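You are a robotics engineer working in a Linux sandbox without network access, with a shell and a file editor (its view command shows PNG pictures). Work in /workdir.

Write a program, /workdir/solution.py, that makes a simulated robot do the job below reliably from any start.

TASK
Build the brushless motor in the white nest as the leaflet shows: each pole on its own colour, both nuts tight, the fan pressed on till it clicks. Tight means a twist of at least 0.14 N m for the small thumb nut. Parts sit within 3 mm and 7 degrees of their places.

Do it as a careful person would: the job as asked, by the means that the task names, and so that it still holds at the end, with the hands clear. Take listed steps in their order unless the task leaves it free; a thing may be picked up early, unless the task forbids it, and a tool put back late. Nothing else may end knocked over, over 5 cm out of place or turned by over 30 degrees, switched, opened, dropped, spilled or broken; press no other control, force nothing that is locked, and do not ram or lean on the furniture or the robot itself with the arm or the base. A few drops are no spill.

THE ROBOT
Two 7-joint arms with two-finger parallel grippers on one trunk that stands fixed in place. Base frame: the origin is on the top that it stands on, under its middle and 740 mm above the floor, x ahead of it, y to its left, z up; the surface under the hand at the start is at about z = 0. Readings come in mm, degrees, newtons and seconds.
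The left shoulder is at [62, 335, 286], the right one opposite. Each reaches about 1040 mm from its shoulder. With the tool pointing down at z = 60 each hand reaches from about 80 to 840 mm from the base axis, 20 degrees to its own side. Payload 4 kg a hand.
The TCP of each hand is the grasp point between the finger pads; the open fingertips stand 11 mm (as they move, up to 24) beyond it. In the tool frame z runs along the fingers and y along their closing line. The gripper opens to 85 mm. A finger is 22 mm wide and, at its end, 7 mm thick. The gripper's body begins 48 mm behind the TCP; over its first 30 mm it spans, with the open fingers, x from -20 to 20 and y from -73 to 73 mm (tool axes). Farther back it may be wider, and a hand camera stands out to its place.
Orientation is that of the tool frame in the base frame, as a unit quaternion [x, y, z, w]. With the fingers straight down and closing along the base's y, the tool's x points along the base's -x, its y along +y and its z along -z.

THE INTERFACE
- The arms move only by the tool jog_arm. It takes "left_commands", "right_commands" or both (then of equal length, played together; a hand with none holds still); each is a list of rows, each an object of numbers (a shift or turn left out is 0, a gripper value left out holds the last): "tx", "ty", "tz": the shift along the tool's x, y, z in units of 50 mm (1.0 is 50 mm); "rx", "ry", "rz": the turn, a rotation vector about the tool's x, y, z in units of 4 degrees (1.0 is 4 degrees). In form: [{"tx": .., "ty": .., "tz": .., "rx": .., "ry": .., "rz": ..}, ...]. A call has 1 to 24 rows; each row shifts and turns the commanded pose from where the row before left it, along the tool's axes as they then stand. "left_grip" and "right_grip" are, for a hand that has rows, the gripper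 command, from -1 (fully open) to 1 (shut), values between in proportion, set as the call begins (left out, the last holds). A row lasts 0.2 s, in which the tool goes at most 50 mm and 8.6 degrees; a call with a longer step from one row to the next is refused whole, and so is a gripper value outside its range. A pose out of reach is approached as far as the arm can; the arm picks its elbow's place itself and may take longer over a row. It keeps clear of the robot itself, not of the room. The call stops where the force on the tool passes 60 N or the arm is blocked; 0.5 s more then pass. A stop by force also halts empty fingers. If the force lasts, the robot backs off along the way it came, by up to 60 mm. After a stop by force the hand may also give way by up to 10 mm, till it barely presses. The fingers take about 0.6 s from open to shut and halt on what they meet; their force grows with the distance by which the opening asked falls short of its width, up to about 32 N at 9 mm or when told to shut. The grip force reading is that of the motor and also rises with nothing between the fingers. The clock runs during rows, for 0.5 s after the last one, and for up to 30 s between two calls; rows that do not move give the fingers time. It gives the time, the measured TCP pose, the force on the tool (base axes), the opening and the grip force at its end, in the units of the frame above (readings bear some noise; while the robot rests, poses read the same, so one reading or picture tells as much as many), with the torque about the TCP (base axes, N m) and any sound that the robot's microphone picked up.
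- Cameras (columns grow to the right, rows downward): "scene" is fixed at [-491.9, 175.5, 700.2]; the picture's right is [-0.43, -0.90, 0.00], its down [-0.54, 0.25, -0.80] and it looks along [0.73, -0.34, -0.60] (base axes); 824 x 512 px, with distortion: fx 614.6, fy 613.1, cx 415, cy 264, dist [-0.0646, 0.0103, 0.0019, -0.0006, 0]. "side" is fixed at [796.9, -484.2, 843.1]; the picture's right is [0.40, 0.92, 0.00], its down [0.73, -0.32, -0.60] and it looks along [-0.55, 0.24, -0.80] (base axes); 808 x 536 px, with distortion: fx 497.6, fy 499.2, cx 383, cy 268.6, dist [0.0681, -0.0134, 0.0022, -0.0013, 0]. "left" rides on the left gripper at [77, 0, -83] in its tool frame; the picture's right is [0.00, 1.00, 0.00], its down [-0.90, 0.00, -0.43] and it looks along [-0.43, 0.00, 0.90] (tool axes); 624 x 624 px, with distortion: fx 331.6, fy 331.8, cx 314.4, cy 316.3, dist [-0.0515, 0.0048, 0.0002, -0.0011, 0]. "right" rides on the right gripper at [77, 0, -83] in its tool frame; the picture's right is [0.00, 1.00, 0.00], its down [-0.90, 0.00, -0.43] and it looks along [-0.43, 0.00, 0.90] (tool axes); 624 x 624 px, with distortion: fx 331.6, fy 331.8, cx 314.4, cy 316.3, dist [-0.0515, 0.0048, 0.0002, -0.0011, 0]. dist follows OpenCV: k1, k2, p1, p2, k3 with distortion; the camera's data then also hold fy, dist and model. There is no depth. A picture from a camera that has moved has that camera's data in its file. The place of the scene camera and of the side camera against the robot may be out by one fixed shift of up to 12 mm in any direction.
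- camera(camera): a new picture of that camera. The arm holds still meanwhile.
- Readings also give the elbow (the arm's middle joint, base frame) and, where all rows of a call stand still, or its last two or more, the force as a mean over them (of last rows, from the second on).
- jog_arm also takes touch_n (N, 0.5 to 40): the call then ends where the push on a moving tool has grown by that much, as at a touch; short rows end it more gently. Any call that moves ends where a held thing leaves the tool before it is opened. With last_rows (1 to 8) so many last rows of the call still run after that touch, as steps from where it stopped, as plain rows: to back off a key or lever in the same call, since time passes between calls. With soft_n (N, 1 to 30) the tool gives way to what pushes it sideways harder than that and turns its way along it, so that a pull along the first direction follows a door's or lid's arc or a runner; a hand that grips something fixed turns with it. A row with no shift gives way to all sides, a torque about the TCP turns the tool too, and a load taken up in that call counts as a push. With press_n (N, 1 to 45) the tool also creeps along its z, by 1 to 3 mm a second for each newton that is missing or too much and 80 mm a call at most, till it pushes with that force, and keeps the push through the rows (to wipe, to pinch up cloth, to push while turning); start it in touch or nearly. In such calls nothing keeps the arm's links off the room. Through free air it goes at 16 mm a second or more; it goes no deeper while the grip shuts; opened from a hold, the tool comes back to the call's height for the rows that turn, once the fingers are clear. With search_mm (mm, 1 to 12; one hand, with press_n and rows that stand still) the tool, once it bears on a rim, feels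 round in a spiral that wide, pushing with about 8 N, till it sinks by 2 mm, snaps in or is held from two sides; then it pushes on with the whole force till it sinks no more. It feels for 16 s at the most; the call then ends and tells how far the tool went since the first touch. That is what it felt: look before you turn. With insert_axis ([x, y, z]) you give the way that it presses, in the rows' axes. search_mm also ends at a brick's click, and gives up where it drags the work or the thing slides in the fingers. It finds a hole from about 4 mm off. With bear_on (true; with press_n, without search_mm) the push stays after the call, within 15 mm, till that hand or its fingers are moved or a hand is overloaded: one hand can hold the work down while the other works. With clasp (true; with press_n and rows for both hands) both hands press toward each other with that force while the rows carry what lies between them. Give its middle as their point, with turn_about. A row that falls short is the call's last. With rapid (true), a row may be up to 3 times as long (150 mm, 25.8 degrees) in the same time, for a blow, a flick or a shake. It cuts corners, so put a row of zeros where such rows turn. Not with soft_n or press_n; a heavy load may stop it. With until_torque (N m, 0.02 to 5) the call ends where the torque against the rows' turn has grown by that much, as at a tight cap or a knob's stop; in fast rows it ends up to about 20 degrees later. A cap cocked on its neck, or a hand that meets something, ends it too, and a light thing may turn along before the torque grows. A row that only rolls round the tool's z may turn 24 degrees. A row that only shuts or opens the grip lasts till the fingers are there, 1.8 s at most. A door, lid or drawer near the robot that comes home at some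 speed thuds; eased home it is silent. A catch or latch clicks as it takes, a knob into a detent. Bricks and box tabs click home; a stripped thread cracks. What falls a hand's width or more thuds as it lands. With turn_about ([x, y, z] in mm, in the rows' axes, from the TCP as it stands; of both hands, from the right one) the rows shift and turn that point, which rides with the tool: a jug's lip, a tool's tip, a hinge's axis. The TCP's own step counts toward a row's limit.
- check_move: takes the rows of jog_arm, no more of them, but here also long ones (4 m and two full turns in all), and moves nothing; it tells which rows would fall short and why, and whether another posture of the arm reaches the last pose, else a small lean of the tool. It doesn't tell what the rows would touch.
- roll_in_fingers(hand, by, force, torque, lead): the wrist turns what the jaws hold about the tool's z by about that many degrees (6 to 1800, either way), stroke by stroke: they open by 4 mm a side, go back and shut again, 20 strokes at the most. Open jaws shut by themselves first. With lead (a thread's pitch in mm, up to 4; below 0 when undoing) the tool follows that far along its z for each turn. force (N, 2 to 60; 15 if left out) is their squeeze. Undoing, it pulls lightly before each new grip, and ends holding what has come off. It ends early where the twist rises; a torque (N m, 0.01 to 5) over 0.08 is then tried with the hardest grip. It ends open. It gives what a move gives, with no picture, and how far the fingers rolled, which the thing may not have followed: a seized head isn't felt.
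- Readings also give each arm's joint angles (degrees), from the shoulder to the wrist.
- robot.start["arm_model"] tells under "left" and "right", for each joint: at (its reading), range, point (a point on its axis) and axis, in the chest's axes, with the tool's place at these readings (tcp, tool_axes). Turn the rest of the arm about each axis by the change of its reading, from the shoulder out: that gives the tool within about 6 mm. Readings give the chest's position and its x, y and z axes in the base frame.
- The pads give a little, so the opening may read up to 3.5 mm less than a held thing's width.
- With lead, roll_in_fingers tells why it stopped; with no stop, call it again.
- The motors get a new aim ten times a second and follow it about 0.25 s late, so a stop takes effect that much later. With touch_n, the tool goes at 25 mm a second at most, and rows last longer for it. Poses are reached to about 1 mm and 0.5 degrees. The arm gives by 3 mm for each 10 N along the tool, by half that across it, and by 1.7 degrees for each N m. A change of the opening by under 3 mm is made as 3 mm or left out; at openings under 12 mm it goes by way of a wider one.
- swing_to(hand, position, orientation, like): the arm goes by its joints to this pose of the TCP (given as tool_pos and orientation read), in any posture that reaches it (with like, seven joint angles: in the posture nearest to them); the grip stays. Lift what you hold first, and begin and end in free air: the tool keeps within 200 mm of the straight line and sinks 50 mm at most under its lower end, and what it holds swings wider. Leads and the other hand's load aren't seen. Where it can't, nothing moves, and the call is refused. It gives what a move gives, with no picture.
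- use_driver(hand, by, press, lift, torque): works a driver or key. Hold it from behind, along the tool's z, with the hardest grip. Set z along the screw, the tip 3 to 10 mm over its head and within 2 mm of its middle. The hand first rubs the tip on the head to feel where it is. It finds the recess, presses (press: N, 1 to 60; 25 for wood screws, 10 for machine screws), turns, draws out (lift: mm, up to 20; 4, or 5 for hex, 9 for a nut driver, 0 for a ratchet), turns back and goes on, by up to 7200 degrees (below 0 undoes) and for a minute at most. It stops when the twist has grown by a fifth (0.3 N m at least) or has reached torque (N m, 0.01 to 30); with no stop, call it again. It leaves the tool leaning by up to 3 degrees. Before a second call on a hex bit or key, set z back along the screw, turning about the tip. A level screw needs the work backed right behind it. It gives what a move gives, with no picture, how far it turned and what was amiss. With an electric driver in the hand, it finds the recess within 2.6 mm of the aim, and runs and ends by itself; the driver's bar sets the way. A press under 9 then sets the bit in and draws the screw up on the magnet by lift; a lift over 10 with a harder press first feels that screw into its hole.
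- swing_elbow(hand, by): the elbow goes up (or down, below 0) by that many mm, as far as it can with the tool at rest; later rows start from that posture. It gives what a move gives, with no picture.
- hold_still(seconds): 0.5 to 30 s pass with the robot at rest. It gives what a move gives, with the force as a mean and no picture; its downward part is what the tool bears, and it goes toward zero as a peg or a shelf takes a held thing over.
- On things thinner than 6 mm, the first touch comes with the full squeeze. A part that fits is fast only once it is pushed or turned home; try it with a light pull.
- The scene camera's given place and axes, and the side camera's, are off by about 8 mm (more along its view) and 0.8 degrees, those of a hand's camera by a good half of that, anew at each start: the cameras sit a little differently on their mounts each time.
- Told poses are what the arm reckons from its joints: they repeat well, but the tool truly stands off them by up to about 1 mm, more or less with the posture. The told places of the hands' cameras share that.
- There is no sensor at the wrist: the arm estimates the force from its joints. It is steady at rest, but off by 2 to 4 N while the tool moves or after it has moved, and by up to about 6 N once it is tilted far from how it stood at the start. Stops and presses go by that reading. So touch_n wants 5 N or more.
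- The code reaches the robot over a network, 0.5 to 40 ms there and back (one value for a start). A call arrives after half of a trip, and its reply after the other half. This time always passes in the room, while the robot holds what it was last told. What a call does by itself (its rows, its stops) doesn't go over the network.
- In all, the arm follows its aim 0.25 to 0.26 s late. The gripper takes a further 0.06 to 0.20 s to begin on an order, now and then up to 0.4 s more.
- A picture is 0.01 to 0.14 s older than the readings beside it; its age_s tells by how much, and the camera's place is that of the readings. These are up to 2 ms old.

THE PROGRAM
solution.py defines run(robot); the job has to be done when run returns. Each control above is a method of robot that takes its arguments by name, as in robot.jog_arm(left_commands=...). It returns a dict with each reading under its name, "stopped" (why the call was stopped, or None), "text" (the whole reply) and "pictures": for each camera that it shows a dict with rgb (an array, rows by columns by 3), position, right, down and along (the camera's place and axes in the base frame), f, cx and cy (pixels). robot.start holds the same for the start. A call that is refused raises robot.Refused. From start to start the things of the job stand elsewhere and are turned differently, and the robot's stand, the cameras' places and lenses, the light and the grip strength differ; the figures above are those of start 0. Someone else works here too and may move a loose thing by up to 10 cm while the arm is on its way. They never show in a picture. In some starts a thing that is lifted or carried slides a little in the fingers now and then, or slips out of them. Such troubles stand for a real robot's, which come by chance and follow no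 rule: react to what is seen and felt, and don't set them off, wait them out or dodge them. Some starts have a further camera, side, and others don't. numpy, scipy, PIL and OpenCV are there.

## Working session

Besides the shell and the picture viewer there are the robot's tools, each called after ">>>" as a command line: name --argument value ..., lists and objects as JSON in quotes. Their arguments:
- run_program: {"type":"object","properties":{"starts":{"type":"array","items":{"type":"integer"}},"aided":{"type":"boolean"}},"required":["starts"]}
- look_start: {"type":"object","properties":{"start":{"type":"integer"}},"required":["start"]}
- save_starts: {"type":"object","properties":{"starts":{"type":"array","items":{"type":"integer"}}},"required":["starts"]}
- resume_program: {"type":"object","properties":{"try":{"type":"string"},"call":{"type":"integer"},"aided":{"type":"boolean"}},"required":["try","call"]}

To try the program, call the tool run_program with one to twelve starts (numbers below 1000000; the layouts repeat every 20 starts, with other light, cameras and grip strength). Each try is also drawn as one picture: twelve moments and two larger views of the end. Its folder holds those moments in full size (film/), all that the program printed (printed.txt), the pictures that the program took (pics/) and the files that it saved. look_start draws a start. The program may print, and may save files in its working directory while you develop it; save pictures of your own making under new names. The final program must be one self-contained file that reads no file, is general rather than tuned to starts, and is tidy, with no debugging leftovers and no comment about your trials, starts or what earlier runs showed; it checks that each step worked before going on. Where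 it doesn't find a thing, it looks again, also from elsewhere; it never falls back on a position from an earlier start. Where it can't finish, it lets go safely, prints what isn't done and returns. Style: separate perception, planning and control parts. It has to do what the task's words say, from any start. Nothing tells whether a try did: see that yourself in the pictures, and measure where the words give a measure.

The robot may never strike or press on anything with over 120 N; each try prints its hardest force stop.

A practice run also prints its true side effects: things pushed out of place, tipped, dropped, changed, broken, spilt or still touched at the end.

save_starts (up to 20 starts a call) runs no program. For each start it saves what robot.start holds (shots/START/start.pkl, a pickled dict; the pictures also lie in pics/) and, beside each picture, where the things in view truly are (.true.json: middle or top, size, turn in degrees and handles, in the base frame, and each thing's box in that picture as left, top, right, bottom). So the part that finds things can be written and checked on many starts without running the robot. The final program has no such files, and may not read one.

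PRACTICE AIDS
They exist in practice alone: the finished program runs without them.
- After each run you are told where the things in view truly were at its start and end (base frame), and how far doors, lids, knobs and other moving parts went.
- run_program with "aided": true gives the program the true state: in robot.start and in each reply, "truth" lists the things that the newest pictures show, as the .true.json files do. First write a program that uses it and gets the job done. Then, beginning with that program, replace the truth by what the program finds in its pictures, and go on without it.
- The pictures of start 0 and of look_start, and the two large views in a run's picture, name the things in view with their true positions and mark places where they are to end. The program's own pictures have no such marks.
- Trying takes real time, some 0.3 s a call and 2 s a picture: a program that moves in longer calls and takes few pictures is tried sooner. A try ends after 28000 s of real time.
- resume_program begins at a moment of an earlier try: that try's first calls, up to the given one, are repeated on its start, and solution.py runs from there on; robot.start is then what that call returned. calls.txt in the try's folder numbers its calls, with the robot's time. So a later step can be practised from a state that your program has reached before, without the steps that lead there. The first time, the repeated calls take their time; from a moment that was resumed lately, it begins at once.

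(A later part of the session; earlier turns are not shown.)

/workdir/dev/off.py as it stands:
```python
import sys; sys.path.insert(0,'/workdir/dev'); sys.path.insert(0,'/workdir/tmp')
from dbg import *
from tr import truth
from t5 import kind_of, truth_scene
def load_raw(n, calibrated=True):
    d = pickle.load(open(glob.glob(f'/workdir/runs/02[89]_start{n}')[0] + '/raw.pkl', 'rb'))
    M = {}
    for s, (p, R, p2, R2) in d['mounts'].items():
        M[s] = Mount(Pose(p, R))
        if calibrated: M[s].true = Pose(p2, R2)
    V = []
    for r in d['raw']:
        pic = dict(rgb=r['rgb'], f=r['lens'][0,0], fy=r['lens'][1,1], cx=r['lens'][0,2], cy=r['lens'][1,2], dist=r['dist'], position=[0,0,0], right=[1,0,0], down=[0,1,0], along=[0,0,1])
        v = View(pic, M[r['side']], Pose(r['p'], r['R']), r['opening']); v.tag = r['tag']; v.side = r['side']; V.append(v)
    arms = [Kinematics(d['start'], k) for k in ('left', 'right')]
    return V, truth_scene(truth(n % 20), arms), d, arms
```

```bash
cd /workdir; cat src/d_plan.py
```

```text
# ======================================================================================
# Planning: postures, clear ways, grips and free places
# ======================================================================================

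class Kinematics:
    """One arm's joints, from the model that the robot tells at the start."""

    def __init__(self, start, side):
        model = start["arm_model"][side]
        chest = Pose(start["chest position"], squared_up(np.array(start["chest axes"]).T))
        self.sign = 1 if side == "left" else -1
        self.at = np.array(model["at"])
        self.limits = np.array(model["range"]) + vec(4, 4, 4, 10, 4, 4, 8)[:, None] * (1, -1)
        self.limits[3, 1] += 6
        self.points = chest @ model["point"]
        self.axes = np.array(model["axis"]) @ chest.R.T
        self.axes /= norm(self.axes)[:, None]
        self.tool = chest @ Pose(model["tcp"], squared_up(np.array(model["tool_axes"]).T))
        self.shoulder = vec(*self.points[0, :2], self.points[1, 2])
        self.lengths = norm(np.diff([*self.points[1::2], self.tool.p], axis=0))
        self.shunned = []           # postures to which no way was found

    def forward(self, joints):
        """The tool pose, and a point on each joint's axis with that axis."""
        link, points, axes = Pose(), [], []
        for point, axis, turn in zip(self.points, self.axes, joints - self.at):
            points.append(link @ point)
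            axes.append(link.R @ axis)
            link = link @ Pose().turned(rot(*(axis * turn)), point)
        return link @ self.tool, np.array(points), np.array(axes)

    def posture(self, tool):
        """Joint angles with the elbow on top and off all limits, or None where there are none."""
        upper, fore, hand = self.lengths
        wrist = tool.p - hand * tool.R[:, 2] - self.shoulder
        span = norm(wrist)
        if not upper - fore < span < upper + fore:
            return None
        lift = np.arccos((upper ** 2 + span ** 2 - fore ** 2) / (2 * upper * span))
        bend = np.arccos((span ** 2 - upper ** 2 - fore ** 2) / (2 * upper * fore))
        joints = np.degrees(vec(-self.sign * np.arctan2(wrist[1], wrist[0]), np.arccos(wrist[2] / span) - lift,
                                0, bend, 0, 0, 0))
        straight, _, axes = self.forward(joints)
        lean = np.cross(straight.R[:, 2], tool.R[:, 2])
        joints[4] = wrap(np.degrees(np.arctan2(lean @ np.cross(axes[4], axes[5]), lean @ axes[5])), 180)
        straight, _, axes = self.forward(joints)
        joints[5] = np.degrees(np.arctan2(lean @ axes[5], straight.R[:, 2] @ tool.R[:, 2]))
        bent, _, axes = self.forward(joints)
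        joints[6] = rotvec(tool.R @ bent.R.T) @ axes[6]
        return self.posture_near(tool, joints, vec(1, 1, 0.05, 1, 1, 1, 1))

    def posture_near(self, tool, joints, mobility=np.ones(7)):
        """The posture for a pose that the arm comes to from the given one."""
        for _ in range(15):
            now, points, axes = self.forward(joints)
            error = np.r_[tool.p - now.p, 300 * np.radians(rotvec(tool.R @ now.R.T))]
            if norm(error) < 1:
                joints = wrap(joints)
                return joints if np.all((self.limits[:, 0] < joints) & (joints < self.limits[:, 1])) else None
            slope = np.r_[np.cross(axes, now.p - points).T, 300 * axes.T] * mobility
            change = mobility * np.degrees(slope.T @ np.linalg.solve(slope @ slope.T + 25 * np.eye(6), error))
            joints = joints + change * min(1, 25 / np.abs(change).max())
        return None

    def strain(self, joints):
        """A cost for postures near the limits, where the arm moves less truly."""
        beyond = np.maximum(vec(joints[3] - 132, 35 - joints[3], abs(joints[5]) - 100, abs(joints[6]) - 150), 0)
        return beyond @ (1, 0.3, 0.6, 0.3)

    def can_use(self, joints):
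        return joints is not None and all(np.abs(joints - other).max() > 15 for other in self.shunned)


HAND_BODY = np.concatenate([
    loft((-48, -20, 20, -30, 30), (-70, -32, 32, -42, 42), (-100, -38, 38, -42, 42), step=10),
    loft((-83, 58, 98, -16, 16), (-116, 38, 98, -16, 16), step=10),
    loft((-135, 30, 80, -48, 48), (-172, 30, 80, -48, 48), step=12),
    *(circle(46, z, n=20) for z in range(-110, -300, -15))])
ARM_RADIUS = 52.0


@functools.cache
def hand_shape(opening):
    """Points on the fingers and on the rest of the hand, in the tool frame."""
    tip, half = fingertip(opening), opening / 2
    pad = loft((tip, -6, 6, half, half + 7), (tip - 1.5, -9.6, 9.6, half, half + 7),
               (tip - 5, -11, 11, half, half + 7), (tip - 38, -11, 11, half, half + 7), step=6)
    bone = loft((tip - 6, -7.5, 7.5, half + 7, half + 13.5), (tip - 38, -7.5, 7.5, half + 7, half + 13.5))
    wide = 68 + opening / 11
    links = loft((tip - 39, -16, 16, half + 2, half + 33), (tip - 52, -20, 20, half, half + 40),
                 (-62, -20, 20, 10, wide), (-90, -20, 20, 10, wide - 8))
    finger = np.r_[pad, bone]
    return np.r_[finger, finger * (1, -1, 1)], np.r_[links, links * (1, -1, 1), HAND_BODY]


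class Sweeper:
    """Tells how near an arm, its hand and the load in it come to the obstacles."""

    def __init__(self, arm, obstacles, opening, load=np.zeros((0, 3))):
        self.arm, self.obstacles = arm, obstacles
        self.shape = np.concatenate([*hand_shape(round(opening)), load])
        self.centres = np.array([b.pose @ (0, 0, (b.z0 + b.z1) / 2) for b in obstacles])
        self.sizes = np.array([np.hypot(norm(b.half) + b.radius, (b.z1 - b.z0) / 2) for b in obstacles])

    def gap(self, points, radius=0.0):
        """The least distance of balls round these points from the obstacles, up to 60 mm."""
        outside = np.maximum(np.maximum(points.min(0) - self.centres, self.centres - points.max(0)), 0)
        near = np.nonzero(norm(outside) - self.sizes - radius < 60)[0]
        return min([60.0, *(self.obstacles[k].distance(points).min() - radius for k in near)])

    def at_pose(self, tool):
        return self.gap(tool @ self.shape)

    def at_posture(self, joints):
        tool, points, _ = self.arm.forward(joints)
        links = np.r_[np.linspace(points[2], points[3], 5), np.linspace(points[3], points[5], 9)]
        hand = tool @ self.shape
        return min(self.gap(hand), self.gap(links, ARM_RADIUS), hand[:, 2].min())

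    def along_line(self, start, end):
        count = int(norm(end.p - start.p) / 12) + 2
        return min(self.at_pose(Pose(p, start.R)) for p in np.linspace(start.p, end.p, count))

    def swing_is_clear(self, start, end):
        """Whether a move by the joints keeps its distance, as far as its ends let it; from a tight spot it must lead away."""
        first = self.at_posture(start)
        margin = np.clip(min(first, self.at_posture(end)) - 4, 6, 24)
        count = int(np.max(np.abs(end - start) * (1, 1, 1, 0.7, 0.4, 0.5, 0.2)) / 2.5) + 2
        shares = sorted(np.linspace(0, 1, count), key=lambda share: abs(share - 0.5))
        return all(self.at_posture(start + share * (end - start)) >= min(margin, first - 1 + 60 * share) for share in shares)


def swing_time(start, end):
    return 1.5 + np.abs(end - start).max() / 20


def split_swing(arm, start, goal, end):
    """Cuts a swing into legs so nearly straight that the robot takes them by the joints alone."""
    for count in itertools.count(1):
        postures = np.linspace(start, end, 2 * count + 1)
        poses = [arm.forward(joints)[0] for joints in postures]
        places = np.array([pose.p for pose in poses])
        bulges = places[1::2] - (places[:-2:2] + places[2::2]) / 2
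        if norm(bulges).max() < 120 and bulges[:, 2].min() > -25:
            return [*zip(poses[2:-1:2], postures[2:-1:2]), (goal, end)]


def plan_way(sweeper, here, joints, goal):
    """The quickest clear way to a pose, as legs (pose, posture); straight legs have no posture."""
    arm = sweeper.arm
    last = arm.posture(goal)
    if last is None or sweeper.at_pose(goal) < 1.5:
        return None

    def stops_over(pose, solve):
        margin = min(sweeper.at_pose(pose) - 1, 6)
        for away in (UP, -pose.R[:, 2])[:1 + (pose.tilt < 165)]:
            for length in (30, 60, 100, 150, 220):
                stop = pose.shifted(length * away)
                posture = solve(stop)
                if posture is None or sweeper.along_line(pose, stop) < margin:
                    break
                yield stop, posture, 1 + length / 100

    starts = [(here, joints, 0.0), *stops_over(here, lambda pose: arm.posture_near(pose, joints))]
    ends = [(goal, last, 0.0), *stops_over(goal, arm.posture)]
    vias = []
    for pose, radius, z in itertools.product((here, goal), (170, 260, 400), (260, 380)):
        via = pointing_down(arm.shoulder + radius * heading(bearing_of(pose.p - arm.shoulder)), pose.yaw).at_height(z)
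        if z >= min(here.p[2], goal.p[2]):
            vias.append((via, arm.posture(via), None))
    for posture, lift in itertools.product((joints, last), (12, 25, 45)):
        lifted = posture - vec(0, lift, 0, 0, 0, 0, 0)
        vias.append((arm.forward(lifted)[0], lifted, None))
    vias = [via for via in vias if via[1] is not None and sweeper.at_posture(via[1]) > 24]
    stops = starts + vias + ends
    queue = [(stop[2], (k,)) for k, stop in enumerate(starts)]
    heapq.heapify(queue)
    reached = set()
    while queue:
        time, way = heapq.heappop(queue)
        posture = stops[way[-1]][1]
        if way[-1] in reached or (len(way) > 1 and not sweeper.swing_is_clear(stops[way[-2]][1], posture)):
            continue
        reached.add(way[-1])
        if way[-1] >= len(starts) + len(vias):
            legs = [(stops[way[0]][0], None)] * (way[0] > 0) + [stops[k][:2] for k in way[1:]]
            return legs + [(goal, None)] * (legs[-1][0] is not goal)
        for k in range(len(starts), len(stops)):
            heapq.heappush(queue, (time + swing_time(posture, stops[k][1]) + (stops[k][2] or 0), (*way, k)))
    return None


PAD_DEPTH = 6.0             # from a fingertip to the point of the pad that a pinch names
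PITCHES = (0, 10, -10, 20, -20, 30, -30, 40, -40, 50, 60, 70)


class Grip:
    """One way to take a thing: a pinch, the side the camera is on, and the tool's pitch.

    The fingers open by `spare` more than the pinch and keep `lift` above the thing's floor.
    """

    def __init__(self, pinch, side, pitch, spare=16.0, lift=1.0):
        self.pinch, self.side, self.pitch, self.lift = pinch, side, pitch, lift
        self.opening = min(pinch.width + spare, 85)

    def tool(self, thing):
        yaw = bearing_of(thing.pose.R @ self.pinch.axis) + 90 * self.side + self.pinch.skew
        tool = pointing_down(thing.pose @ self.pinch.centre, yaw, self.pitch)
        tool = tool @ Pose((0, 0, PAD_DEPTH - fingertip(self.pinch.width)))
        lowest = (tool @ hand_shape(round(self.pinch.width))[0])[:, 2].min()
        return tool.raised(max(0, thing.bottom + self.lift - lowest))

    def approach(self, thing):
        """The pose from which the hand looks at the thing and then goes straight to it."""
        tool = self.tool(thing)
        return tool @ Pose((0, 0, (tool.inv @ thing.points)[:, 2].min() - fingertip(self.opening) - 35))

    def held(self, thing, tool):
        """The thing in the frame of a tool that has closed on it."""
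        pose = tool.inv @ thing.pose
        centre, axis = pose @ self.pinch.centre, pose.R @ self.pinch.axis
        lean = np.cross(axis * np.sign(axis[1]), (0, 1, 0))
        lean *= np.degrees(np.arcsin(norm(lean))) / max(norm(lean), 1e-9)
        return Thing(thing.kind, pose.turned(rot(*lean), centre).shifted(-centre * (0, 1, 0)))

    def tighter(self, thing):
        """The same grip for a cramped place."""
        if self.pinch.skew:
            return
        yield Grip(self.pinch, self.side, self.pitch, 7)
        if 8 < (thing.pose @ self.pinch.centre)[2] - thing.bottom < 11.6:
            yield Grip(self.pinch, self.side, self.pitch, 7, 5.6)


def grips_on(thing, pinches, pitches):
    """The grips whose fingers close about level; a round part offers one that is quite so."""
    slope = 0.62 if thing.kind.period > 30 else 0.14
    return [Grip(pinch, side, pitch) for pinch in pinches for side in (1, -1) for pitch in pitches
            if abs((thing.pose.R @ pinch.axis)[2]) < slope]


def rate_grip(scene, arm, thing, grip):
    """(how awkward it is, the posture for it, the grip as the place allows it); or None."""
    tool, approach = grip.tool(thing), grip.approach(thing)
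    postures = list(itertools.takewhile(arm.can_use, map(arm.posture, (tool, approach, tool.raised(30)))))
    if len(postures) < 3 or np.ptp(postures, axis=0)[6] > 40:
        return None
    obstacles = scene.obstacles(arm, without=[thing])
    for penalty, grip in enumerate((grip, *grip.tighter(thing))):
        tool = grip.tool(thing)
        fingers, body = (tool @ points for points in hand_shape(round(grip.opening)))
        sweeper = Sweeper(arm, obstacles, grip.opening)
        if min(distance_to(thing.blocks, body).min(), body[:, 2].min() - 2) < 3 or sweeper.at_pose(tool) < 1.5:
            continue
        gap = min(sweeper.along_line(tool, approach), sweeper.at_posture(postures[1]),
                  Sweeper(arm, obstacles, grip.pinch.width).along_line(tool, tool.raised(30)))
        if gap >= 1.5:
            sight = sweeper.gap(np.linspace(approach @ CAMERA_PLACE, thing.middle, 25)[:-3])
            unknown = np.mean((fingers[:, 2] < 10) & ~grid_at(scene.bare, fingers))
            return (sum(map(arm.strain, postures[:2])) + abs(grip.pitch) / 5 + 2 * max(0, 10 - gap) + 6 * penalty + abs(grip.pinch.skew) / 2
                    + 0.7 * max(0, 12 - sight) + 40 * unknown), postures[1], grip
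    return None


class Seat:
    """Where a part ends, in the nest's frame.

    Coming down, it may first touch `entry` above that, and it must come to within `play` of it.
    A seat that is `late` is filled after the others of its step.
    """

    def __init__(self, kind, p, entry, play=2.8, yaw=0.0, late=False):
        self.kind, self.pose, self.entry, self.play, self.late = kind, upright(p, yaw), entry, play, late

    def poses(self, nest):
        return [nest @ self.pose @ upright((0, 0, 0), yaw) for yaw in range(0, 360, self.kind.period)]

    def adjoins(self, other):
        """Whether both are the seats of poles, and next to each other."""
        return {self.kind, other.kind} <= set(POLES.values()) and 1 < norm(self.pose.p - other.pose.p) < 25


def leaflet_steps(pockets):
    """The seats of each step of the leaflet, for a front flange with pockets of these colours."""
    poles = [Seat(POLES[pockets[k % 3]], POLE_RADIUS * heading(angle) + 40 * UP, 36, 3.4, angle, late=k % 2 == 0)
             for k, angle in enumerate(range(30, 360, 60))]
    nuts = [Seat(NUT, (x, 0, 98), 7, 5.6) for x in (STUD_X, -STUD_X)]
    return [[Seat(FRONT_FLANGE, (0, 0, NEST_TOP), 6)], poles, [Seat(ROTOR, (0, 0, 14), 62)],
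            [Seat(RING, (0, 0, 72), 42)], [Seat(HOUSING, (0, 0, 40), 44)], [Seat(BEARING, (0, 0, 86.5), 27.5, 25.2)],
            [Seat(REAR_FLANGE, (0, 0, 89), 25)], nuts, [Seat(FAN, (0, 0, 104), 10, 5)]]


def hover_pose(scene, held, pose):
    """The tool pose from which a held part goes straight down to `pose`."""
    points = pose @ held.kind.points
    top = max([0.0, *(block.points[:, 2].max() for block in scene.obstacles()
                      if block.z1 < 150 and block.distance((points * (1, 1, 0) + block.points[-1] * UP)).min() < 25)])
    return (pose @ held.pose.inv).raised(max(top - points[:, 2].min(), 0) + 15)


def put_cost(scene, arm, held, pose, opening, least_gap=8.0):
    """How awkward it is to bring a held part to a pose, with the posture above it; or None."""
    tool, hover = pose @ held.pose.inv, hover_pose(scene, held, pose)
    postures = [arm.posture(tool), arm.posture(hover)]
    if not all(map(arm.can_use, postures)) or abs(postures[0][6] - postures[1][6]) > 40:
        return None
    sweeper = Sweeper(arm, scene.obstacles(arm, without=scene.built if held.kind in (*POLES.values(), BEARING) else ()), opening)
    gap = min(sweeper.along_line(tool, hover), sweeper.at_posture(postures[1]))
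    if gap < least_gap:
        return None
    return sum(map(arm.strain, postures)) + 2 * max(0, least_gap + 6 - gap), postures[1]


class Plan:
    """One carry: a hand takes a thing by a grip and brings it to a pose, in its seat or at a stop on the way."""

    def __init__(self, cost, hand, thing, grip, pose, seat=None):
        self.cost, self.hand, self.thing, self.grip, self.pose, self.seat = cost, hand, thing, grip, pose, seat


def cheapest(plans):
    return min(plans, key=lambda plan: plan.cost, default=None)


def rated_grips(scene, hand, thing, grips):
    """(cost, posture, grip, the thing as held) for the grips that can be done, cheapest first."""
    rated = []
    for cost, posture, grip in filter(None, (rate_grip(scene, hand.arm, thing, grip) for grip in grips)):
        rated.append((cost + swing_time(hand.joints, posture) / 3, posture, grip, grip.held(thing, grip.tool(thing))))
    return sorted(rated, key=lambda item: item[0])


def plans_to_seat(scene, hand, thing, seat):
    """The ways to bring a part to its seat in one carry."""
    if not thing.stands and thing.kind is not ROTOR:
        return
    ends = {}
    for cost, posture, grip, held in rated_grips(scene, hand, thing, grips_on(thing, thing.kind.holds, (0,) if thing.stands else PITCHES)):
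        for pose in seat.poses(scene.nest):
            tool = pose @ held.pose.inv
            key = tuple(np.round(tool.R, 1).ravel())
            if key not in ends:
                ends[key] = put_cost(scene, hand.arm, held, pose, grip.pinch.width + 6, least_gap=0.5)
            if ends[key] is not None:
                yield Plan(cost + ends[key][0] + swing_time(posture, ends[key][1]) / 1.5, hand, thing, grip, pose, seat)


def free_places(scene, arm, thing, count=8):
    """A few places on the bare mat with room round them, in easy reach and near the thing."""
    room = CELL * ndimage.distance_transform_edt(ndimage.binary_closing(scene.bare))
    places = grid_places()[::10, ::10].reshape(-1, 3)
    room = np.minimum(grid_at(room, places), distance_to(scene.obstacles(arm, without=[thing]), places + 5 * UP))
    room -= norm(thing.points - thing.middle).max()
    reach = norm(places[:, :2] - arm.shoulder[:2])
    costs = (norm(places - thing.middle) + norm(places - scene.nest.p)) / 60 + np.maximum(70 - room, 0) / 4
    costs[(room < 22) | (reach < 290) | (reach > 640)] = np.inf
    for _ in range(count):
        k = costs.argmin()
        if np.isfinite(costs[k]):
            yield places[k], costs[k]
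            costs[norm(places - places[k]) < 70] = np.inf


def plans_to_stop(scene, hand, thing, tilt):
    """The ways to set a part down on a free place, in a rough order of their cost.

    It is let go tilted so far from upright, or else as it lies.
    """
    def stance_in(grip):
        held = grip.held(thing, grip.tool(thing))
        for R in [thing.pose.R] if tilt is None else [rot(*(turn * grip.pinch.axis)) for turn in (tilt, -tilt)]:
            tool = thing.kind.resting(R) @ held.pose.inv
            if tool.R[2, 2] < -0.3 and abs(tool.R[2, 1]) < 0.62 and (tool @ hand_shape(round(grip.opening))[1])[:, 2].min() > 5:
                return thing.kind.resting(R)
        return None

    rated = rated_grips(scene, hand, thing, filter(stance_in, grips_on(thing, thing.kind.pinches, PITCHES)))
    stops = itertools.product([item for item in rated if stance_in(item[2])][:4], free_places(scene, hand.arm, thing))
    for (cost, posture, grip, held), (place, place_cost) in sorted(stops, key=lambda stop: stop[0][0] + stop[1][1]):
        plans, stance = [], stance_in(grip)
        for yaw in range(0, 360, 30):
            pose = upright(place, yaw) @ stance
            end = put_cost(scene.with_moved(thing, None), hand.arm, held, pose, grip.opening)
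            if end is not None:
                plans.append(Plan(cost + place_cost + end[0] + swing_time(posture, end[1]) / 1.5, hand, thing, grip, pose))
        yield from sorted(plans, key=lambda plan: plan.cost)[:5 if thing.kind.period > 30 or stance.tilt > 80 else 1]


def landing(kind, pose):
    """Where a part comes to rest that is let go in this pose: a leaning one falls onto its foot."""
    if not 6 < pose.tilt < 80:
        return pose
    points, lean = pose @ kind.points, np.cross(pose.R[:, 2], UP)
    edge = points[points[:, 2] < points[:, 2].min() + 0.5].mean(0)
    return pose.turned(rot(*(pose.tilt * lean / norm(lean))), edge).at_height(edge[2])


def plan_aside(scene, hand):
    """A pose on a free place at which a hand can set down what it holds, or None."""
    thing = Thing(hand.load.kind, hand.pose @ hand.load.pose)
    stance = min(thing.kind.stances, key=lambda stance: norm(stance.R[2] - thing.pose.R[2]))
    ends = []
    for (place, cost), yaw in itertools.product(free_places(scene, hand.arm, thing), range(0, 360, 30)):
        end = put_cost(scene, hand.arm, hand.load, upright(place, yaw) @ stance, hand.opening + 12)
        if end is not None:
            ends.append((cost + end[0] + swing_time(hand.joints, end[1]), upright(place, yaw) @ stance))
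    sweeper = Sweeper(hand.arm, scene.obstacles(hand.arm), hand.opening, hand.load.points)
    return next((pose for _, pose in sorted(ends, key=lambda end: end[0])
                 if plan_way(sweeper, hand.pose, hand.joints, hover_pose(scene, hand.load, pose))), None)


def plans_to_turn_over(scene, hand, thing):
    """The ways to lay an upside-down part on its side or, if it is too flat, to lean it so that it falls onto its foot."""
    for tilt in (90,) if thing.kind.height > thing.kind.width / 2 and thing.pose.tilt > 135 else (50, 60, 70):
        for plan in itertools.islice(plans_to_stop(scene, hand, thing, tilt), 4):
            plan.cost += tilt / 2
            yield plan


def plans_by_stops(scene, hands, thing, seat, stops):
    """The first carries of the ways that, after so many stops, bring a part to its seat or turn it over."""
    overturned = thing.pose.tilt > 100
    for hand in hands:
        if stops == 0:
            yield from plans_to_turn_over(scene, hand, thing) if overturned else plans_to_seat(scene, hand, thing, seat)
            continue
        found, tilt = 0, 90 if thing.kind is ROTOR else None if stops > 1 or overturned else 0
        for plan in itertools.islice(plans_to_stop(scene, hand, thing, tilt), 15):
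            later = scene.with_moved(thing, plan.pose)
            rest = cheapest(itertools.islice(plans_by_stops(later, hands, later.loose[-1], seat, stops - 1), 3 if stops > 1 else 999))
            if rest is not None:
                plan.cost += rest.cost
                yield plan
                found += 1
                if found == 3:
                    break


def ways_are_clear(scene, plan):
    """Whether the hand can come to the thing and carry it off; if not, the more cramped end is shunned."""
    hand, arm, grip = plan.hand, plan.hand.arm, plan.grip
    approach, tool = grip.approach(plan.thing), grip.tool(plan.thing)
    if not plan_way(Sweeper(arm, scene.obstacles(arm), grip.opening), hand.pose, hand.joints, approach):
        arm.shunned.append(arm.posture(approach))
        return False
    scene, held = scene.with_moved(plan.thing, None), grip.held(plan.thing, tool)
    sweeper = Sweeper(arm, scene.obstacles(arm), grip.pinch.width, held.points)
    lifted, hover = tool.raised(30), hover_pose(scene, held, plan.pose)
    if not plan_way(sweeper, lifted, arm.posture(lifted), hover):
        arm.shunned.append(min(arm.posture(lifted), arm.posture(hover), key=sweeper.at_posture))
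        return False
    return True


def plans_to_make_room(scene, hands, thing):
    """The carries that take a loose neighbour away from a thing; the nearer it is, the better."""
    for other, hand in itertools.product(scene.loose, hands):
        gap = distance_to(other.blocks, thing.points).min()
        if other is not thing and gap < 40 and not (other.kind is ROTOR and other.stands):
            for plan in itertools.islice(plans_to_stop(scene, hand, other, None), 1):
                plan.cost += 3 * gap
                yield plan


def plan_carry(scene, hands, busy, seats):
    """The next carry towards filling one of these seats; a change of hands costs a little."""
    wanted = [(thing, seat) for seat in seats for thing in scene.loose if thing.kind is seat.kind]
    for stops in (0, 1, 2, None):
        for _ in range(12):
            plans = [plan for thing, seat in wanted for plan in
                     (plans_to_make_room(scene, hands, thing) if stops is None else plans_by_stops(scene, hands, thing, seat, stops))]
            if not plans:
                break
            plan = min(plans, key=lambda plan: plan.cost + 8 * (plan.hand is not busy))
            if ways_are_clear(scene, plan):
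                return plan
    return None
```

```bash
cd /workdir; cat src/e_control.py
```

```text
# ======================================================================================
# Control: one hand's moves
# ======================================================================================

class Trouble(Exception):
    """A step did not go as planned; the job looks again and goes on from what it finds."""


class NoWay(Trouble):
    """No clear way leads to a pose."""


class Hand:
    """Moves one arm and its gripper, and keeps its latest readings."""

    def __init__(self, robot, side):
        self.robot, self.side = robot, side
        self.arm = Kinematics(robot.start, side)
        self.mount = Mount(self.arm.tool.inv @ camera_pose(robot.start["pictures"][side]))
        self.load = None            # the held thing, with its pose in the tool frame
        self.width = 0.0            # the opening at which it was gripped
        self.nest = None            # where this arm's readings and camera put the nest
        self.sounds = ""            # what was heard during its moves
        self.aim = None
        self.read(robot.start)

    def read(self, reply):
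        self.reply = reply
        self.pose = Pose(reply[self.side + "_tool_pos"],
                         Rotation.from_quat(reply[self.side + "_orientation"]).as_matrix())
        self.force = np.array(reply[self.side + "_wrist_force"], float)
        self.opening = float(reply[self.side + "_gripper_width"])
        self.joints = np.array(reply[self.side + "_joint angles"], float)
        self.sounds += str(reply.get("heard") or "")
        if reply["stopped"] or self.aim is None or norm(self.aim.p - self.pose.p) > 2:
            self.aim = self.pose
        if self.load is not None and self.opening < max(self.width - 5, 1.5):
            name, self.load = self.load.kind.name, None
            raise Trouble(f"the {name} slipped out of the fingers")
        return not reply["stopped"]

    def look(self):
        return View(self.robot.camera(camera=self.side)["pictures"][self.side], self.mount, self.pose, self.opening)

    def swing(self, goal, joints, halvings=2):
        """Goes to a pose by the joints, in halves if the robot finds no way; tells whether it got there."""
        try:
            reply = self.robot.swing_to(hand=self.side, position=goal.p.tolist(), like=joints.tolist(),
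                                        orientation=Rotation.from_matrix(goal.R).as_quat().tolist())
        except self.robot.Refused as refusal:
            if not halvings:
                raise NoWay(refusal) from refusal
            middle = (self.joints + joints) / 2
            return self.swing(self.arm.forward(middle)[0], middle, halvings - 1) and self.swing(goal, joints, halvings - 1)
        self.aim = goal
        return self.read(reply)

    def jog(self, rows, grip=None, **options):
        if grip is not None:
            options[self.side + "_grip"] = grip
        return self.read(self.robot.jog_arm(**{self.side + "_commands": rows}, **options))

    def move(self, goal, step=30.0, **options):
        """Goes straight to a pose; tells whether it got there without a stop."""
        start = self.aim
        turn = rotvec(start.R.T @ goal.R)
        count = int(min(24, max(1, np.ceil(norm(goal.p - start.p) / step), np.ceil(norm(turn) / 6))))
        rows = []
        for k in range(count):
            shift = (goal.p - start.p) @ start.R @ rot(*(turn * k / count)) / count
            rows.append(dict(zip(("tx", "ty", "tz", "rx", "ry", "rz"), np.r_[shift / 50, turn / count / 4].tolist())))
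        self.aim = goal
        return self.jog(rows, **options)

    def feel_down(self, depth, force=6.0, step=1.5):
        """Goes down by at most `depth`; tells whether something was touched on the way."""
        return not self.move(self.aim.raised(-depth), step, touch_n=force)

    def home_in(self, goal):
        """Comes down on a pose in short steps, taking out what the arm is off sideways."""
        bias = np.zeros(3)
        for height in (3.0, 1.5, 0.0):
            self.move(goal.raised(height).shifted(bias))
            bias += 0.4 * (goal.p - self.pose.p) * (1, 1, 0)

    def reach_down(self, goal):
        """Brings the open fingers down round something."""
        if not self.move(goal.raised(3), 10, touch_n=8):
            raise Trouble("the fingers met something on their way down")
        self.home_in(goal)
        if norm(self.pose.p - goal.p) > 2.5:
            self.arm.shunned.append(self.joints)
            raise NoWay("the arm fell short")

    def push_to(self, goal, force, rest):
        """Pushes straight down on a pose till it bears `force` more than `rest`; tells how far it sank."""
        line, start = self.aim, self.pose
        for _ in range(40):
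            missing = force - (self.force[2] - rest)
            if missing < 1 or self.pose.p[2] < goal.p[2] - 3:
                break
            line = line.raised(-np.clip(0.3 * missing, 1, 3.5))
            aim = line.shifted((goal.p - self.pose.p) * (0.5, 0.5, 0))
            if not self.move(aim):
                break
            self.aim = aim          # the arm gives under the load, but its aim stays
        self.move(self.pose)
        return start.p[2] - self.pose.p[2]

    def set_opening(self, opening):
        self.jog([{}], grip=float(np.clip(1 - opening / 42.5, -1, 1)))

    def close_on(self, width):
        """Grips with full force; tells whether the fingers met something of that width."""
        self.set_opening(max(width - 14, 0))
        self.width = self.opening
        return max(width - 4.5, 1.5) < self.opening < width + 2.5

    def roll(self, **options):
        """Turns what is between the fingers and leaves them open; tells why it stopped."""
        self.load = self.aim = None
        self.read(self.robot.roll_in_fingers(hand=self.side, **options))
        return self.reply["stopped"] or ""

    def release(self, extra):
        """Eases off and opens the fingers by so much."""
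        self.move(self.pose.raised(0.5))
        self.load = None
        self.set_opening(self.opening + extra)

    def travel(self, scene, goal):
        """Goes to a pose by a way that is clear of all known things."""
        load = np.zeros((0, 3)) if self.load is None else self.load.points
        sweeper = Sweeper(self.arm, scene.obstacles(self.arm), self.opening, load)
        legs = plan_way(sweeper, self.pose, self.joints, goal)
        try:
            if legs is None:
                raise NoWay("no clear way was found")
            if not all(self.follow(*leg) for leg in legs):
                raise Trouble("the arm was stopped on its way")
        except NoWay:
            self.arm.shunned += filter(self.arm.can_use, [self.arm.posture(goal)])
            raise

    def follow(self, pose, joints):
        """Goes one leg of a way; tells whether it got to its end."""
        if joints is None:
            return self.move(pose)
        return all(self.swing(*part) for part in split_swing(self.arm, self.joints, pose, joints))
```

```bash
cd /workdir; cat src/f_job.py; cat tmp/mc.txt
```

```text
# ======================================================================================
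# The job
# ======================================================================================

POST_HEIGHT = 340.0
# Where a hand looks over the bench from: distance and bearing from its shoulder, and its turn.
POSTS = ((200, 80, 60), (260, 0, 60), (200, 0, 90), (420, -40, 0), (260, 20, -90), (200, -60, -60), (200, -120, -90))
# Where it looks at the empty nest from: shift to the side, height and turn.
NEST_POSTS = ((0, 230, 0), (0, 130, -75), (45, 130, 0), (0, 90, 0), (-45, 130, 0), (0, 130, 75))
# The shifts to try, in this order, where a part catches on the way into its seat.
SHIFTS = [np.zeros(3)] + [radius * heading(angle + 45 * ring) for ring, radius in enumerate((0.9, 1.3, 2.0))
                          for angle in (0, 180, 90, 270)]
FASTENED = (BEARING, NUT, FAN)      # these are pressed or screwed on, and never taken off again
NUT_TORQUE, NUT_LEAD = 0.2, 0.8
PRESS_FORCE = 50.0
MOST_TRIES = 6                      # in a row that bring the motor no further


class Job:
    def __init__(self, robot):
        self.robot = robot
        self.hands = [Hand(robot, side) for side in ("left", "right")]
        self.busy = self.hands[0]
        self.scene = Scene([hand.arm.shoulder for hand in self.hands])
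        self.steps = []
        self.done = set()           # the seats whose parts sit as they should
        self.surveys = 0

    def build(self):
        """Works through the leaflet; after any trouble it looks again and goes on from there."""
        tries = most_done = 0
        while tries < MOST_TRIES:
            try:
                self.get_free()
                self.get_ready()
                for seats in self.steps:
                    self.fill(seats)
                break
            except (Trouble, self.robot.Refused) as trouble:
                print("Trouble:", trouble)
                tries = 1 if len(self.done) > most_done else tries + 1
                most_done = max(most_done, len(self.done))
        self.stand_clear()
        left = [seat.kind.name for seats in self.steps for seat in seats if seat not in self.done]
        print("The motor is built." if self.steps and not left else "Not done: " + (", ".join(left) or "everything"))

    def fill(self, seats):
        """Does one step of the leaflet, and checks it part by part."""
        while waiting := [seat for seat in seats if seat not in self.done]:
            seat = next((seat for seat in waiting if seat in self.scene.seated), None)
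            if seat is None:
                plan = self.fetch([seat for seat in waiting if not seat.late] or waiting)
                seat, nest = plan.seat, self.put_in(plan.hand, plan.seat, plan.pose)
            else:
                nest = self.come_over(self.busy, seat)
            if seat.kind is NUT:
                self.tighten(self.busy, nest @ seat.pose)
            elif seat.kind in FASTENED:
                self.press_home(self.busy, seat, nest)
            self.done.add(seat)
            self.forget_shunned()
            self.check(self.busy, seats, nest)

    def forget_shunned(self):
        for hand in self.hands:
            hand.arm.shunned = []

    # ---- Looking over the bench ----

    def post(self, hand, radius, azimuth, turn=0.0):
        azimuth, turn = azimuth * hand.arm.sign, turn * hand.arm.sign
        return pointing_down(hand.arm.shoulder + radius * heading(azimuth), azimuth + 180 + turn, 10).at_height(POST_HEIGHT)

    def nest_post(self, hand, aside, height, turn):
        yaw = bearing_of(self.scene.nest.p - hand.arm.shoulder) + 180
        return pointing_down(self.scene.nest.p + height * UP + aside * heading(yaw + 90), yaw + turn)

    def park(self, hand):
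        hand.travel(self.scene, self.post(hand, 280, 100))

    def use(self, hand):
        """Only one hand is over the bench at a time."""
        if self.busy is not hand:
            self.park(self.busy)
        self.busy = hand

    def look_from(self, hand, poses):
        self.use(hand)
        hand.set_opening(0)
        views = []
        for pose in poses:
            with contextlib.suppress(NoWay):
                hand.travel(self.scene, pose)
                views.append(hand.look())
        return views

    def in_turn(self):
        return sorted(self.hands, key=lambda hand: hand is not self.busy)

    def survey(self):
        """Pictures of the whole bench, each time from slightly different places."""
        shift = (0, 12, -12, 6, -6)[self.surveys % 5]
        self.surveys += 1
        views = []
        for hand in self.in_turn():
            poses = [self.post(hand, radius, azimuth + shift, turn) for radius, azimuth, turn in POSTS]
            if hand.nest is not None:
                poses.append(self.nest_post(hand, 0, 200, -60 * hand.arm.sign))
            views += self.look_from(hand, poses[::-1] if hand is self.busy and hand.nest else poses)
        return views

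    def calibrate(self, hand, views):
        """Finds how the hand's camera truly sits, and with it the nest; gives the new pictures."""
        near = self.look_from(hand, [self.nest_post(hand, *post) for post in NEST_POSTS])
        views = near + [view for view in views if view.mount is hand.mount and view.shows(self.scene.nest @ circle(40, NEST_TOP))]
        hand.mount.true = hand.mount.told
        fit = fit_pose(NEST.model, self.scene.nest, views, reaches=(20, 14, 10, 8, 8, 8, 5), mount_freedom=(9, 9, 9, 0.5, 0.5, 0.5))
        if len(near) < 4 or fit.score < 0.6:
            raise Trouble("the pictures of the nest do not agree")
        hand.nest = self.scene.nest = fit.pose
        return near

    def get_ready(self):
        """Finds out where everything is."""
        scene = self.scene
        if scene.bare is None:
            for hand in self.hands:
                hand.move(hand.aim.at_height(max(POST_HEIGHT, hand.aim.p[2])))
            self.use(self.hands[1])
        astray = self.examine(self.busy) if self.steps else []
        views = self.survey()
        if scene.bare is None:
            scene.find_nest_and_leaflet(views)
            if scene.nest is None or scene.leaflet is None:
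                raise Trouble("the nest or the leaflet was not found")
            for hand in self.in_turn():
                views += self.calibrate(hand, views)[:1]
            scene.find_nest_and_leaflet(views, keep_nest=True)
        if scene.find_parts(views, astray) and self.surveys == 1:
            scene.find_parts(views + self.survey(), astray)
        if not self.steps:
            flanges = [thing for thing in scene.loose if thing.kind is FRONT_FLANGE]
            if not flanges:
                raise Trouble("the front flange was not found")
            self.steps = leaflet_steps(pocket_colours(flanges[0], views))

    # ---- Taking a part and setting it down ----

    def fetch(self, seats):
        """Takes the part for one of these seats, by way of free places where need be; gives the plan for it."""
        for _ in range(10):
            plan = plan_carry(self.scene, self.hands, self.busy, seats)
            if plan is None:
                self.forget_shunned()
                raise Trouble(f"no {seats[0].kind.name} was found that a hand can take")
            try:
                if not self.approach(plan.hand, plan.thing, plan.grip):
                    continue
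                self.take(plan.hand, plan.thing, plan.grip)
            except NoWay:
                continue
            if plan.seat is not None:
                return plan
            self.set_down(plan.hand, plan.pose)
        raise Trouble(f"the {seats[0].kind.name} would not come into a good grip")

    def approach(self, hand, thing, grip):
        """Goes near a thing and looks at it; tells whether it lies as the plan took it to."""
        self.use(hand)
        hand.set_opening(grip.opening)
        hand.travel(self.scene, grip.approach(thing))
        view = hand.look()
        fit = fit_thing(thing, [view], self.scene.in_front(thing, view), (12, 8, 5, 3, 2), doubt=1.1)
        if fit.score < 0.45 or fit.length < 30:
            raise Trouble(f"the {thing.kind.name} is not where it was")
        before, thing.pose = thing.pose, true_to_tabs(thing.kind, fit.pose, view)
        return norm(thing.pose.p - before.p) < 5 and norm(rotvec(thing.pose.R @ before.R.T)) < 8

    def take(self, hand, thing, grip):
        hand.move(grip.approach(thing))
        try:
            hand.reach_down(grip.tool(thing))
        except NoWay:
            hand.move(grip.approach(thing))
            raise
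        if not hand.close_on(grip.pinch.width):
            raise Trouble(f"the fingers did not close on the {thing.kind.name}")
        hand.load = grip.held(thing, hand.pose)
        self.scene.loose.remove(thing)
        self.measure_load(hand, hand.look(), lifted=False)
        hand.move(hand.aim.raised(35 if thing.kind is ROTOR else 14))

    def measure_load(self, hand, view, lifted):
        """Finds how the part sits in the fingers: closing shifts it sideways, and later it may sink or turn."""
        load, tool = hand.load, view.tool
        axes = upright((0, 0, 0), tool.yaw).R
        freedom = (0.15, 0.1, 3, 0, 0, 2) if lifted else (2, 0.5, 0.1, 0, 0, 2)
        fit = fit_pose(load.kind.model, tool @ load.pose, [view], freedom, (8, 6, 4, 2.5, 2), axes=axes)
        if fit.score > 0.4:
            load.pose = tool.inv @ true_to_tabs(load.kind, fit.pose, view)

    def set_down(self, hand, pose):
        """Sets the held part down on the mat."""
        hand.travel(self.scene, hover_pose(self.scene, hand.load, pose))
        self.measure_load(hand, hand.look(), lifted=True)
        hand.home_in((pose @ hand.load.pose.inv).raised(5))
        if not hand.feel_down(12, step=1.0):
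            raise Trouble(f"the {hand.load.kind.name} did not touch the mat")
        self.scene.loose.append(Thing(hand.load.kind, landing(hand.load.kind, pose)))
        depth = fingertip(0) - (hand.load.points[:, 2].min() - 8)
        hand.release(12)
        hand.move(hand.aim @ Pose((0, 0, -depth)), 15)

    # ---- Fitting a part ----

    def put_in(self, hand, seat, pose):
        """Puts the held part into its seat; gives the nest's pose as the hand finds it from there."""
        scene = self.scene
        hand.travel(scene, hover_pose(scene, hand.load, pose))
        view = hand.look()
        self.measure_load(hand, view, lifted=True)
        nest = scene.nest_in([view], hand.nest, Thing(seat.kind, view.tool @ hand.load.pose))
        pose = nest @ scene.nest.inv @ pose
        for either in self.hands:
            either.sounds = ""
        self.lower(hand, seat, pose, nest)
        scene.seated[seat] = Thing(seat.kind, pose)
        if seat.kind is not NUT:
            hand.release(6)
        return nest

    def lower(self, hand, seat, pose, nest):
        """Lowers the held part to a pose, feeling about where it catches on the way."""
        height, play, rest = seat.entry + 3, seat.play, hand.force[2]
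        tool = pose @ hand.load.pose.inv
        if any(map(seat.adjoins, self.scene.seated)):
            # The gap is wider further out. The fingertips land on the neighbours, and the pole slides on by itself.
            hand.home_in(tool.shifted(3 * nest.R @ seat.pose.R[:, 0]).raised(height))
            hand.feel_down(height - 17)
            height, play = hand.pose.p[2] - tool.p[2], 13
        for shift in SHIFTS:
            hand.home_in(tool.shifted(shift).raised(height))
            hand.feel_down(height + 3)
            started = seat.kind is BEARING and hand.push_to(tool.shifted(shift), 14, rest) > 1
            height = hand.pose.p[2] - tool.p[2]
            if started or height < play:
                return
            hand.move(hand.pose.raised(2))
            self.measure_load(hand, hand.look(), lifted=True)
            tool, height = pose @ hand.load.pose.inv, height + 1
        raise Trouble(f"the {seat.kind.name} does not go into its seat")

    def come_over(self, hand, seat):
        """Goes above a part that is in its seat but not yet fast; gives the nest's pose as found from there."""
        above = self.nest_post(hand, 0, seat.pose.p[2] + seat.entry + seat.kind.height + 40, 0)
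        hand.travel(self.scene, above.shifted(self.scene.nest.R @ seat.pose.p * (1, 1, 0)))
        return self.scene.nest_in([hand.look()], hand.nest)

    def tighten(self, hand, place):
        """Runs a nut down its stud till the twist is reached twice in a row."""
        if hand.load is not None:
            hand.roll(by=270, lead=NUT_LEAD, torque=NUT_TORQUE)
        tight = 0
        for _ in range(10):
            hand.set_opening(30)
            hand.reach_down(pointing_down(place @ (0, 0, fingertip(20) + 3), hand.pose.yaw))
            tight = tight + 1 if "torque" in hand.roll(by=540, lead=NUT_LEAD, torque=NUT_TORQUE) else 0
            if tight == 2:
                return
            if hand.opening < 10:
                break
        raise Trouble("the nut does not get tight")

    def press_home(self, hand, seat, nest):
        """Presses the bearing down with a fingertip on each side of the shaft, or the fan by its hub."""
        kind, opening = seat.kind, 10 if seat.kind is BEARING else 0
        tool = Pose(nest @ seat.pose @ (0, 0, kind.height + fingertip(opening)), hand.aim.R)
        hand.move(hand.pose.at_height(tool.p[2] + seat.entry + 5), 15)
        hand.set_opening(opening)
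        hand.home_in(tool.raised(seat.entry + 2))
        rest = hand.force[2]
        hand.feel_down(seat.entry + 5)
        hand.push_to(tool, PRESS_FORCE, rest)
        if abs(hand.pose.p[2] - tool.p[2]) > 2.5:
            raise Trouble(f"the {kind.name} did not go home")
        if kind is FAN and not any(either.sounds for either in self.hands):
            raise Trouble("the fan did not click")

    # ---- Checking the motor ----

    def check(self, hand, seats, nest):
        """Takes the fingers up off the motor and makes sure that the parts of this step sit right."""
        top = max(thing.points[:, 2].max() for thing in self.scene.built)
        hand.move(hand.pose.at_height(max(hand.pose.p[2] + 5, top + fingertip(0) + 12)), 15)
        view, done = hand.look(), set(self.done)
        if not all(shows_in_place(seat.kind, nest @ seat.pose, view) for seat in done.intersection(seats)):
            self.examine(hand, seats)
            if not done <= self.done:
                raise Trouble(f"a {next(iter(done - self.done)).kind.name} is not in its seat")

    def examine(self, hand, seats=None):
        """Inspects the step in hand and sets leaning poles upright; gives the parts that are astray even so."""
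        seats = seats or next((seats for seats in self.steps if not self.done.issuperset(seats)), self.steps[-1])
        nest, astray = self.inspect(hand, seats)
        leaning = [seat for seat, thing in astray.items() if thing.kind in POLES.values() and thing.bottom < 50]
        for seat in leaning:
            self.straighten(hand, seat, nest)
        return list((self.inspect(hand, seats)[1] if leaning else astray).values())

    def inspect(self, hand, seats):
        """Looks at the motor from three sides, at one step and at what shows below it.

        Gives the nest's pose, and for each seat on which a part sits askew that part.
        """
        scene = self.scene
        top = max(seat.pose.p[2] + seat.entry + seat.kind.height for seat in [*scene.seated, *seats])
        views = self.look_from(hand, [self.nest_post(hand, 0, top + 32, turn) for turn in (0, -75, 75)])
        if len(views) < 2:
            raise Trouble("the motor could not be looked at")
        nest, astray = scene.nest_in(views, hand.nest), {}
        for seats in self.steps[self.steps.index(seats)::-1]:
            found = {seat: find_over(seat.kind, nest @ seat.pose, seat.entry, views) for seat in seats}
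            for seat, pose in found.items():
                if thing := self.judge(seat, nest @ seat.pose, pose):
                    astray[seat] = thing
            if any(found.values()) and seats[0].kind is not ROTOR:
                break
        return nest, astray

    def judge(self, seat, place, pose):
        """Notes whether a seat is filled, from the pose at which its part was seen; gives a part that is astray."""
        kind = seat.kind
        home = pose is not None and displacement(kind, pose, place) < 2.8
        started = pose is not None and kind in FASTENED and norm(pose.p[:2] - place.p[:2]) < 2.5
        if not home:
            self.done.discard(seat)
        elif kind not in FASTENED:
            self.done.add(seat)
        if home or started:
            self.scene.seated[seat] = Thing(kind, place)
            return None
        self.scene.seated.pop(seat, None)
        top = kind.height * UP
        return pose and Thing(kind, upright(pose @ top - top, pose.yaw))

    def straighten(self, hand, seat, nest):
        """Pushes a pole that leans outwards back upright, slowly, with the pad of one open finger."""
        outwards = nest.R @ seat.pose.R[:, 0]
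        turn = wrap(bearing_of(outwards) + 90 - self.nest_post(hand, 0, 0, 0).yaw, 180)
        tool = Pose(nest @ (0, 0, 64 + fingertip(85)) - 42.5 * outwards, self.nest_post(hand, 0, 0, turn).R)
        hand.set_opening(85)
        hand.travel(self.scene, tool.shifted(50 * outwards).raised(60))
        hand.reach_down(tool.shifted(50 * outwards))
        hand.move(tool.shifted(25.3 * outwards), 1, touch_n=8)
        hand.move(tool.shifted(35 * outwards), 3)
        hand.move(hand.aim.raised(60), 15)

    # ---- Getting out of trouble ----

    def get_free(self):
        """Takes the working hand up and empties it, so that the bench can be looked over."""
        hand = self.busy
        hand.jog([{}, {}])
        if hand.load is None:
            hand.set_opening(max(hand.opening + 4, min(hand.width + 6, hand.opening + 18)))
        lowest = hand.pose.p[2] - fingertip(0) - (0 if hand.load is None else hand.load.kind.height)
        hand.move(hand.pose.raised(max(135 - lowest, 0)), 15)
        if hand.load is not None:
            pose = plan_aside(self.scene, hand)
            if pose is None:
                raise Trouble(f"there is no free place for the {hand.load.kind.name}")
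            self.set_down(hand, pose)

    def stand_clear(self):
        with contextlib.suppress(Trouble, self.robot.Refused):
            self.get_free()
            self.park(self.busy)


def run(robot):
    Job(robot).build()
```

```bash
cd /workdir; cat tmp/mc.txt; ls tmp/scene*.pkl 2>/dev/null; ps aux | grep mc.py | head -2
```

```text
tmp/scene60.pkl
agent     1894  0.0  0.0   4320  2592 ?        S    19:00   0:00 grep mc.py
```

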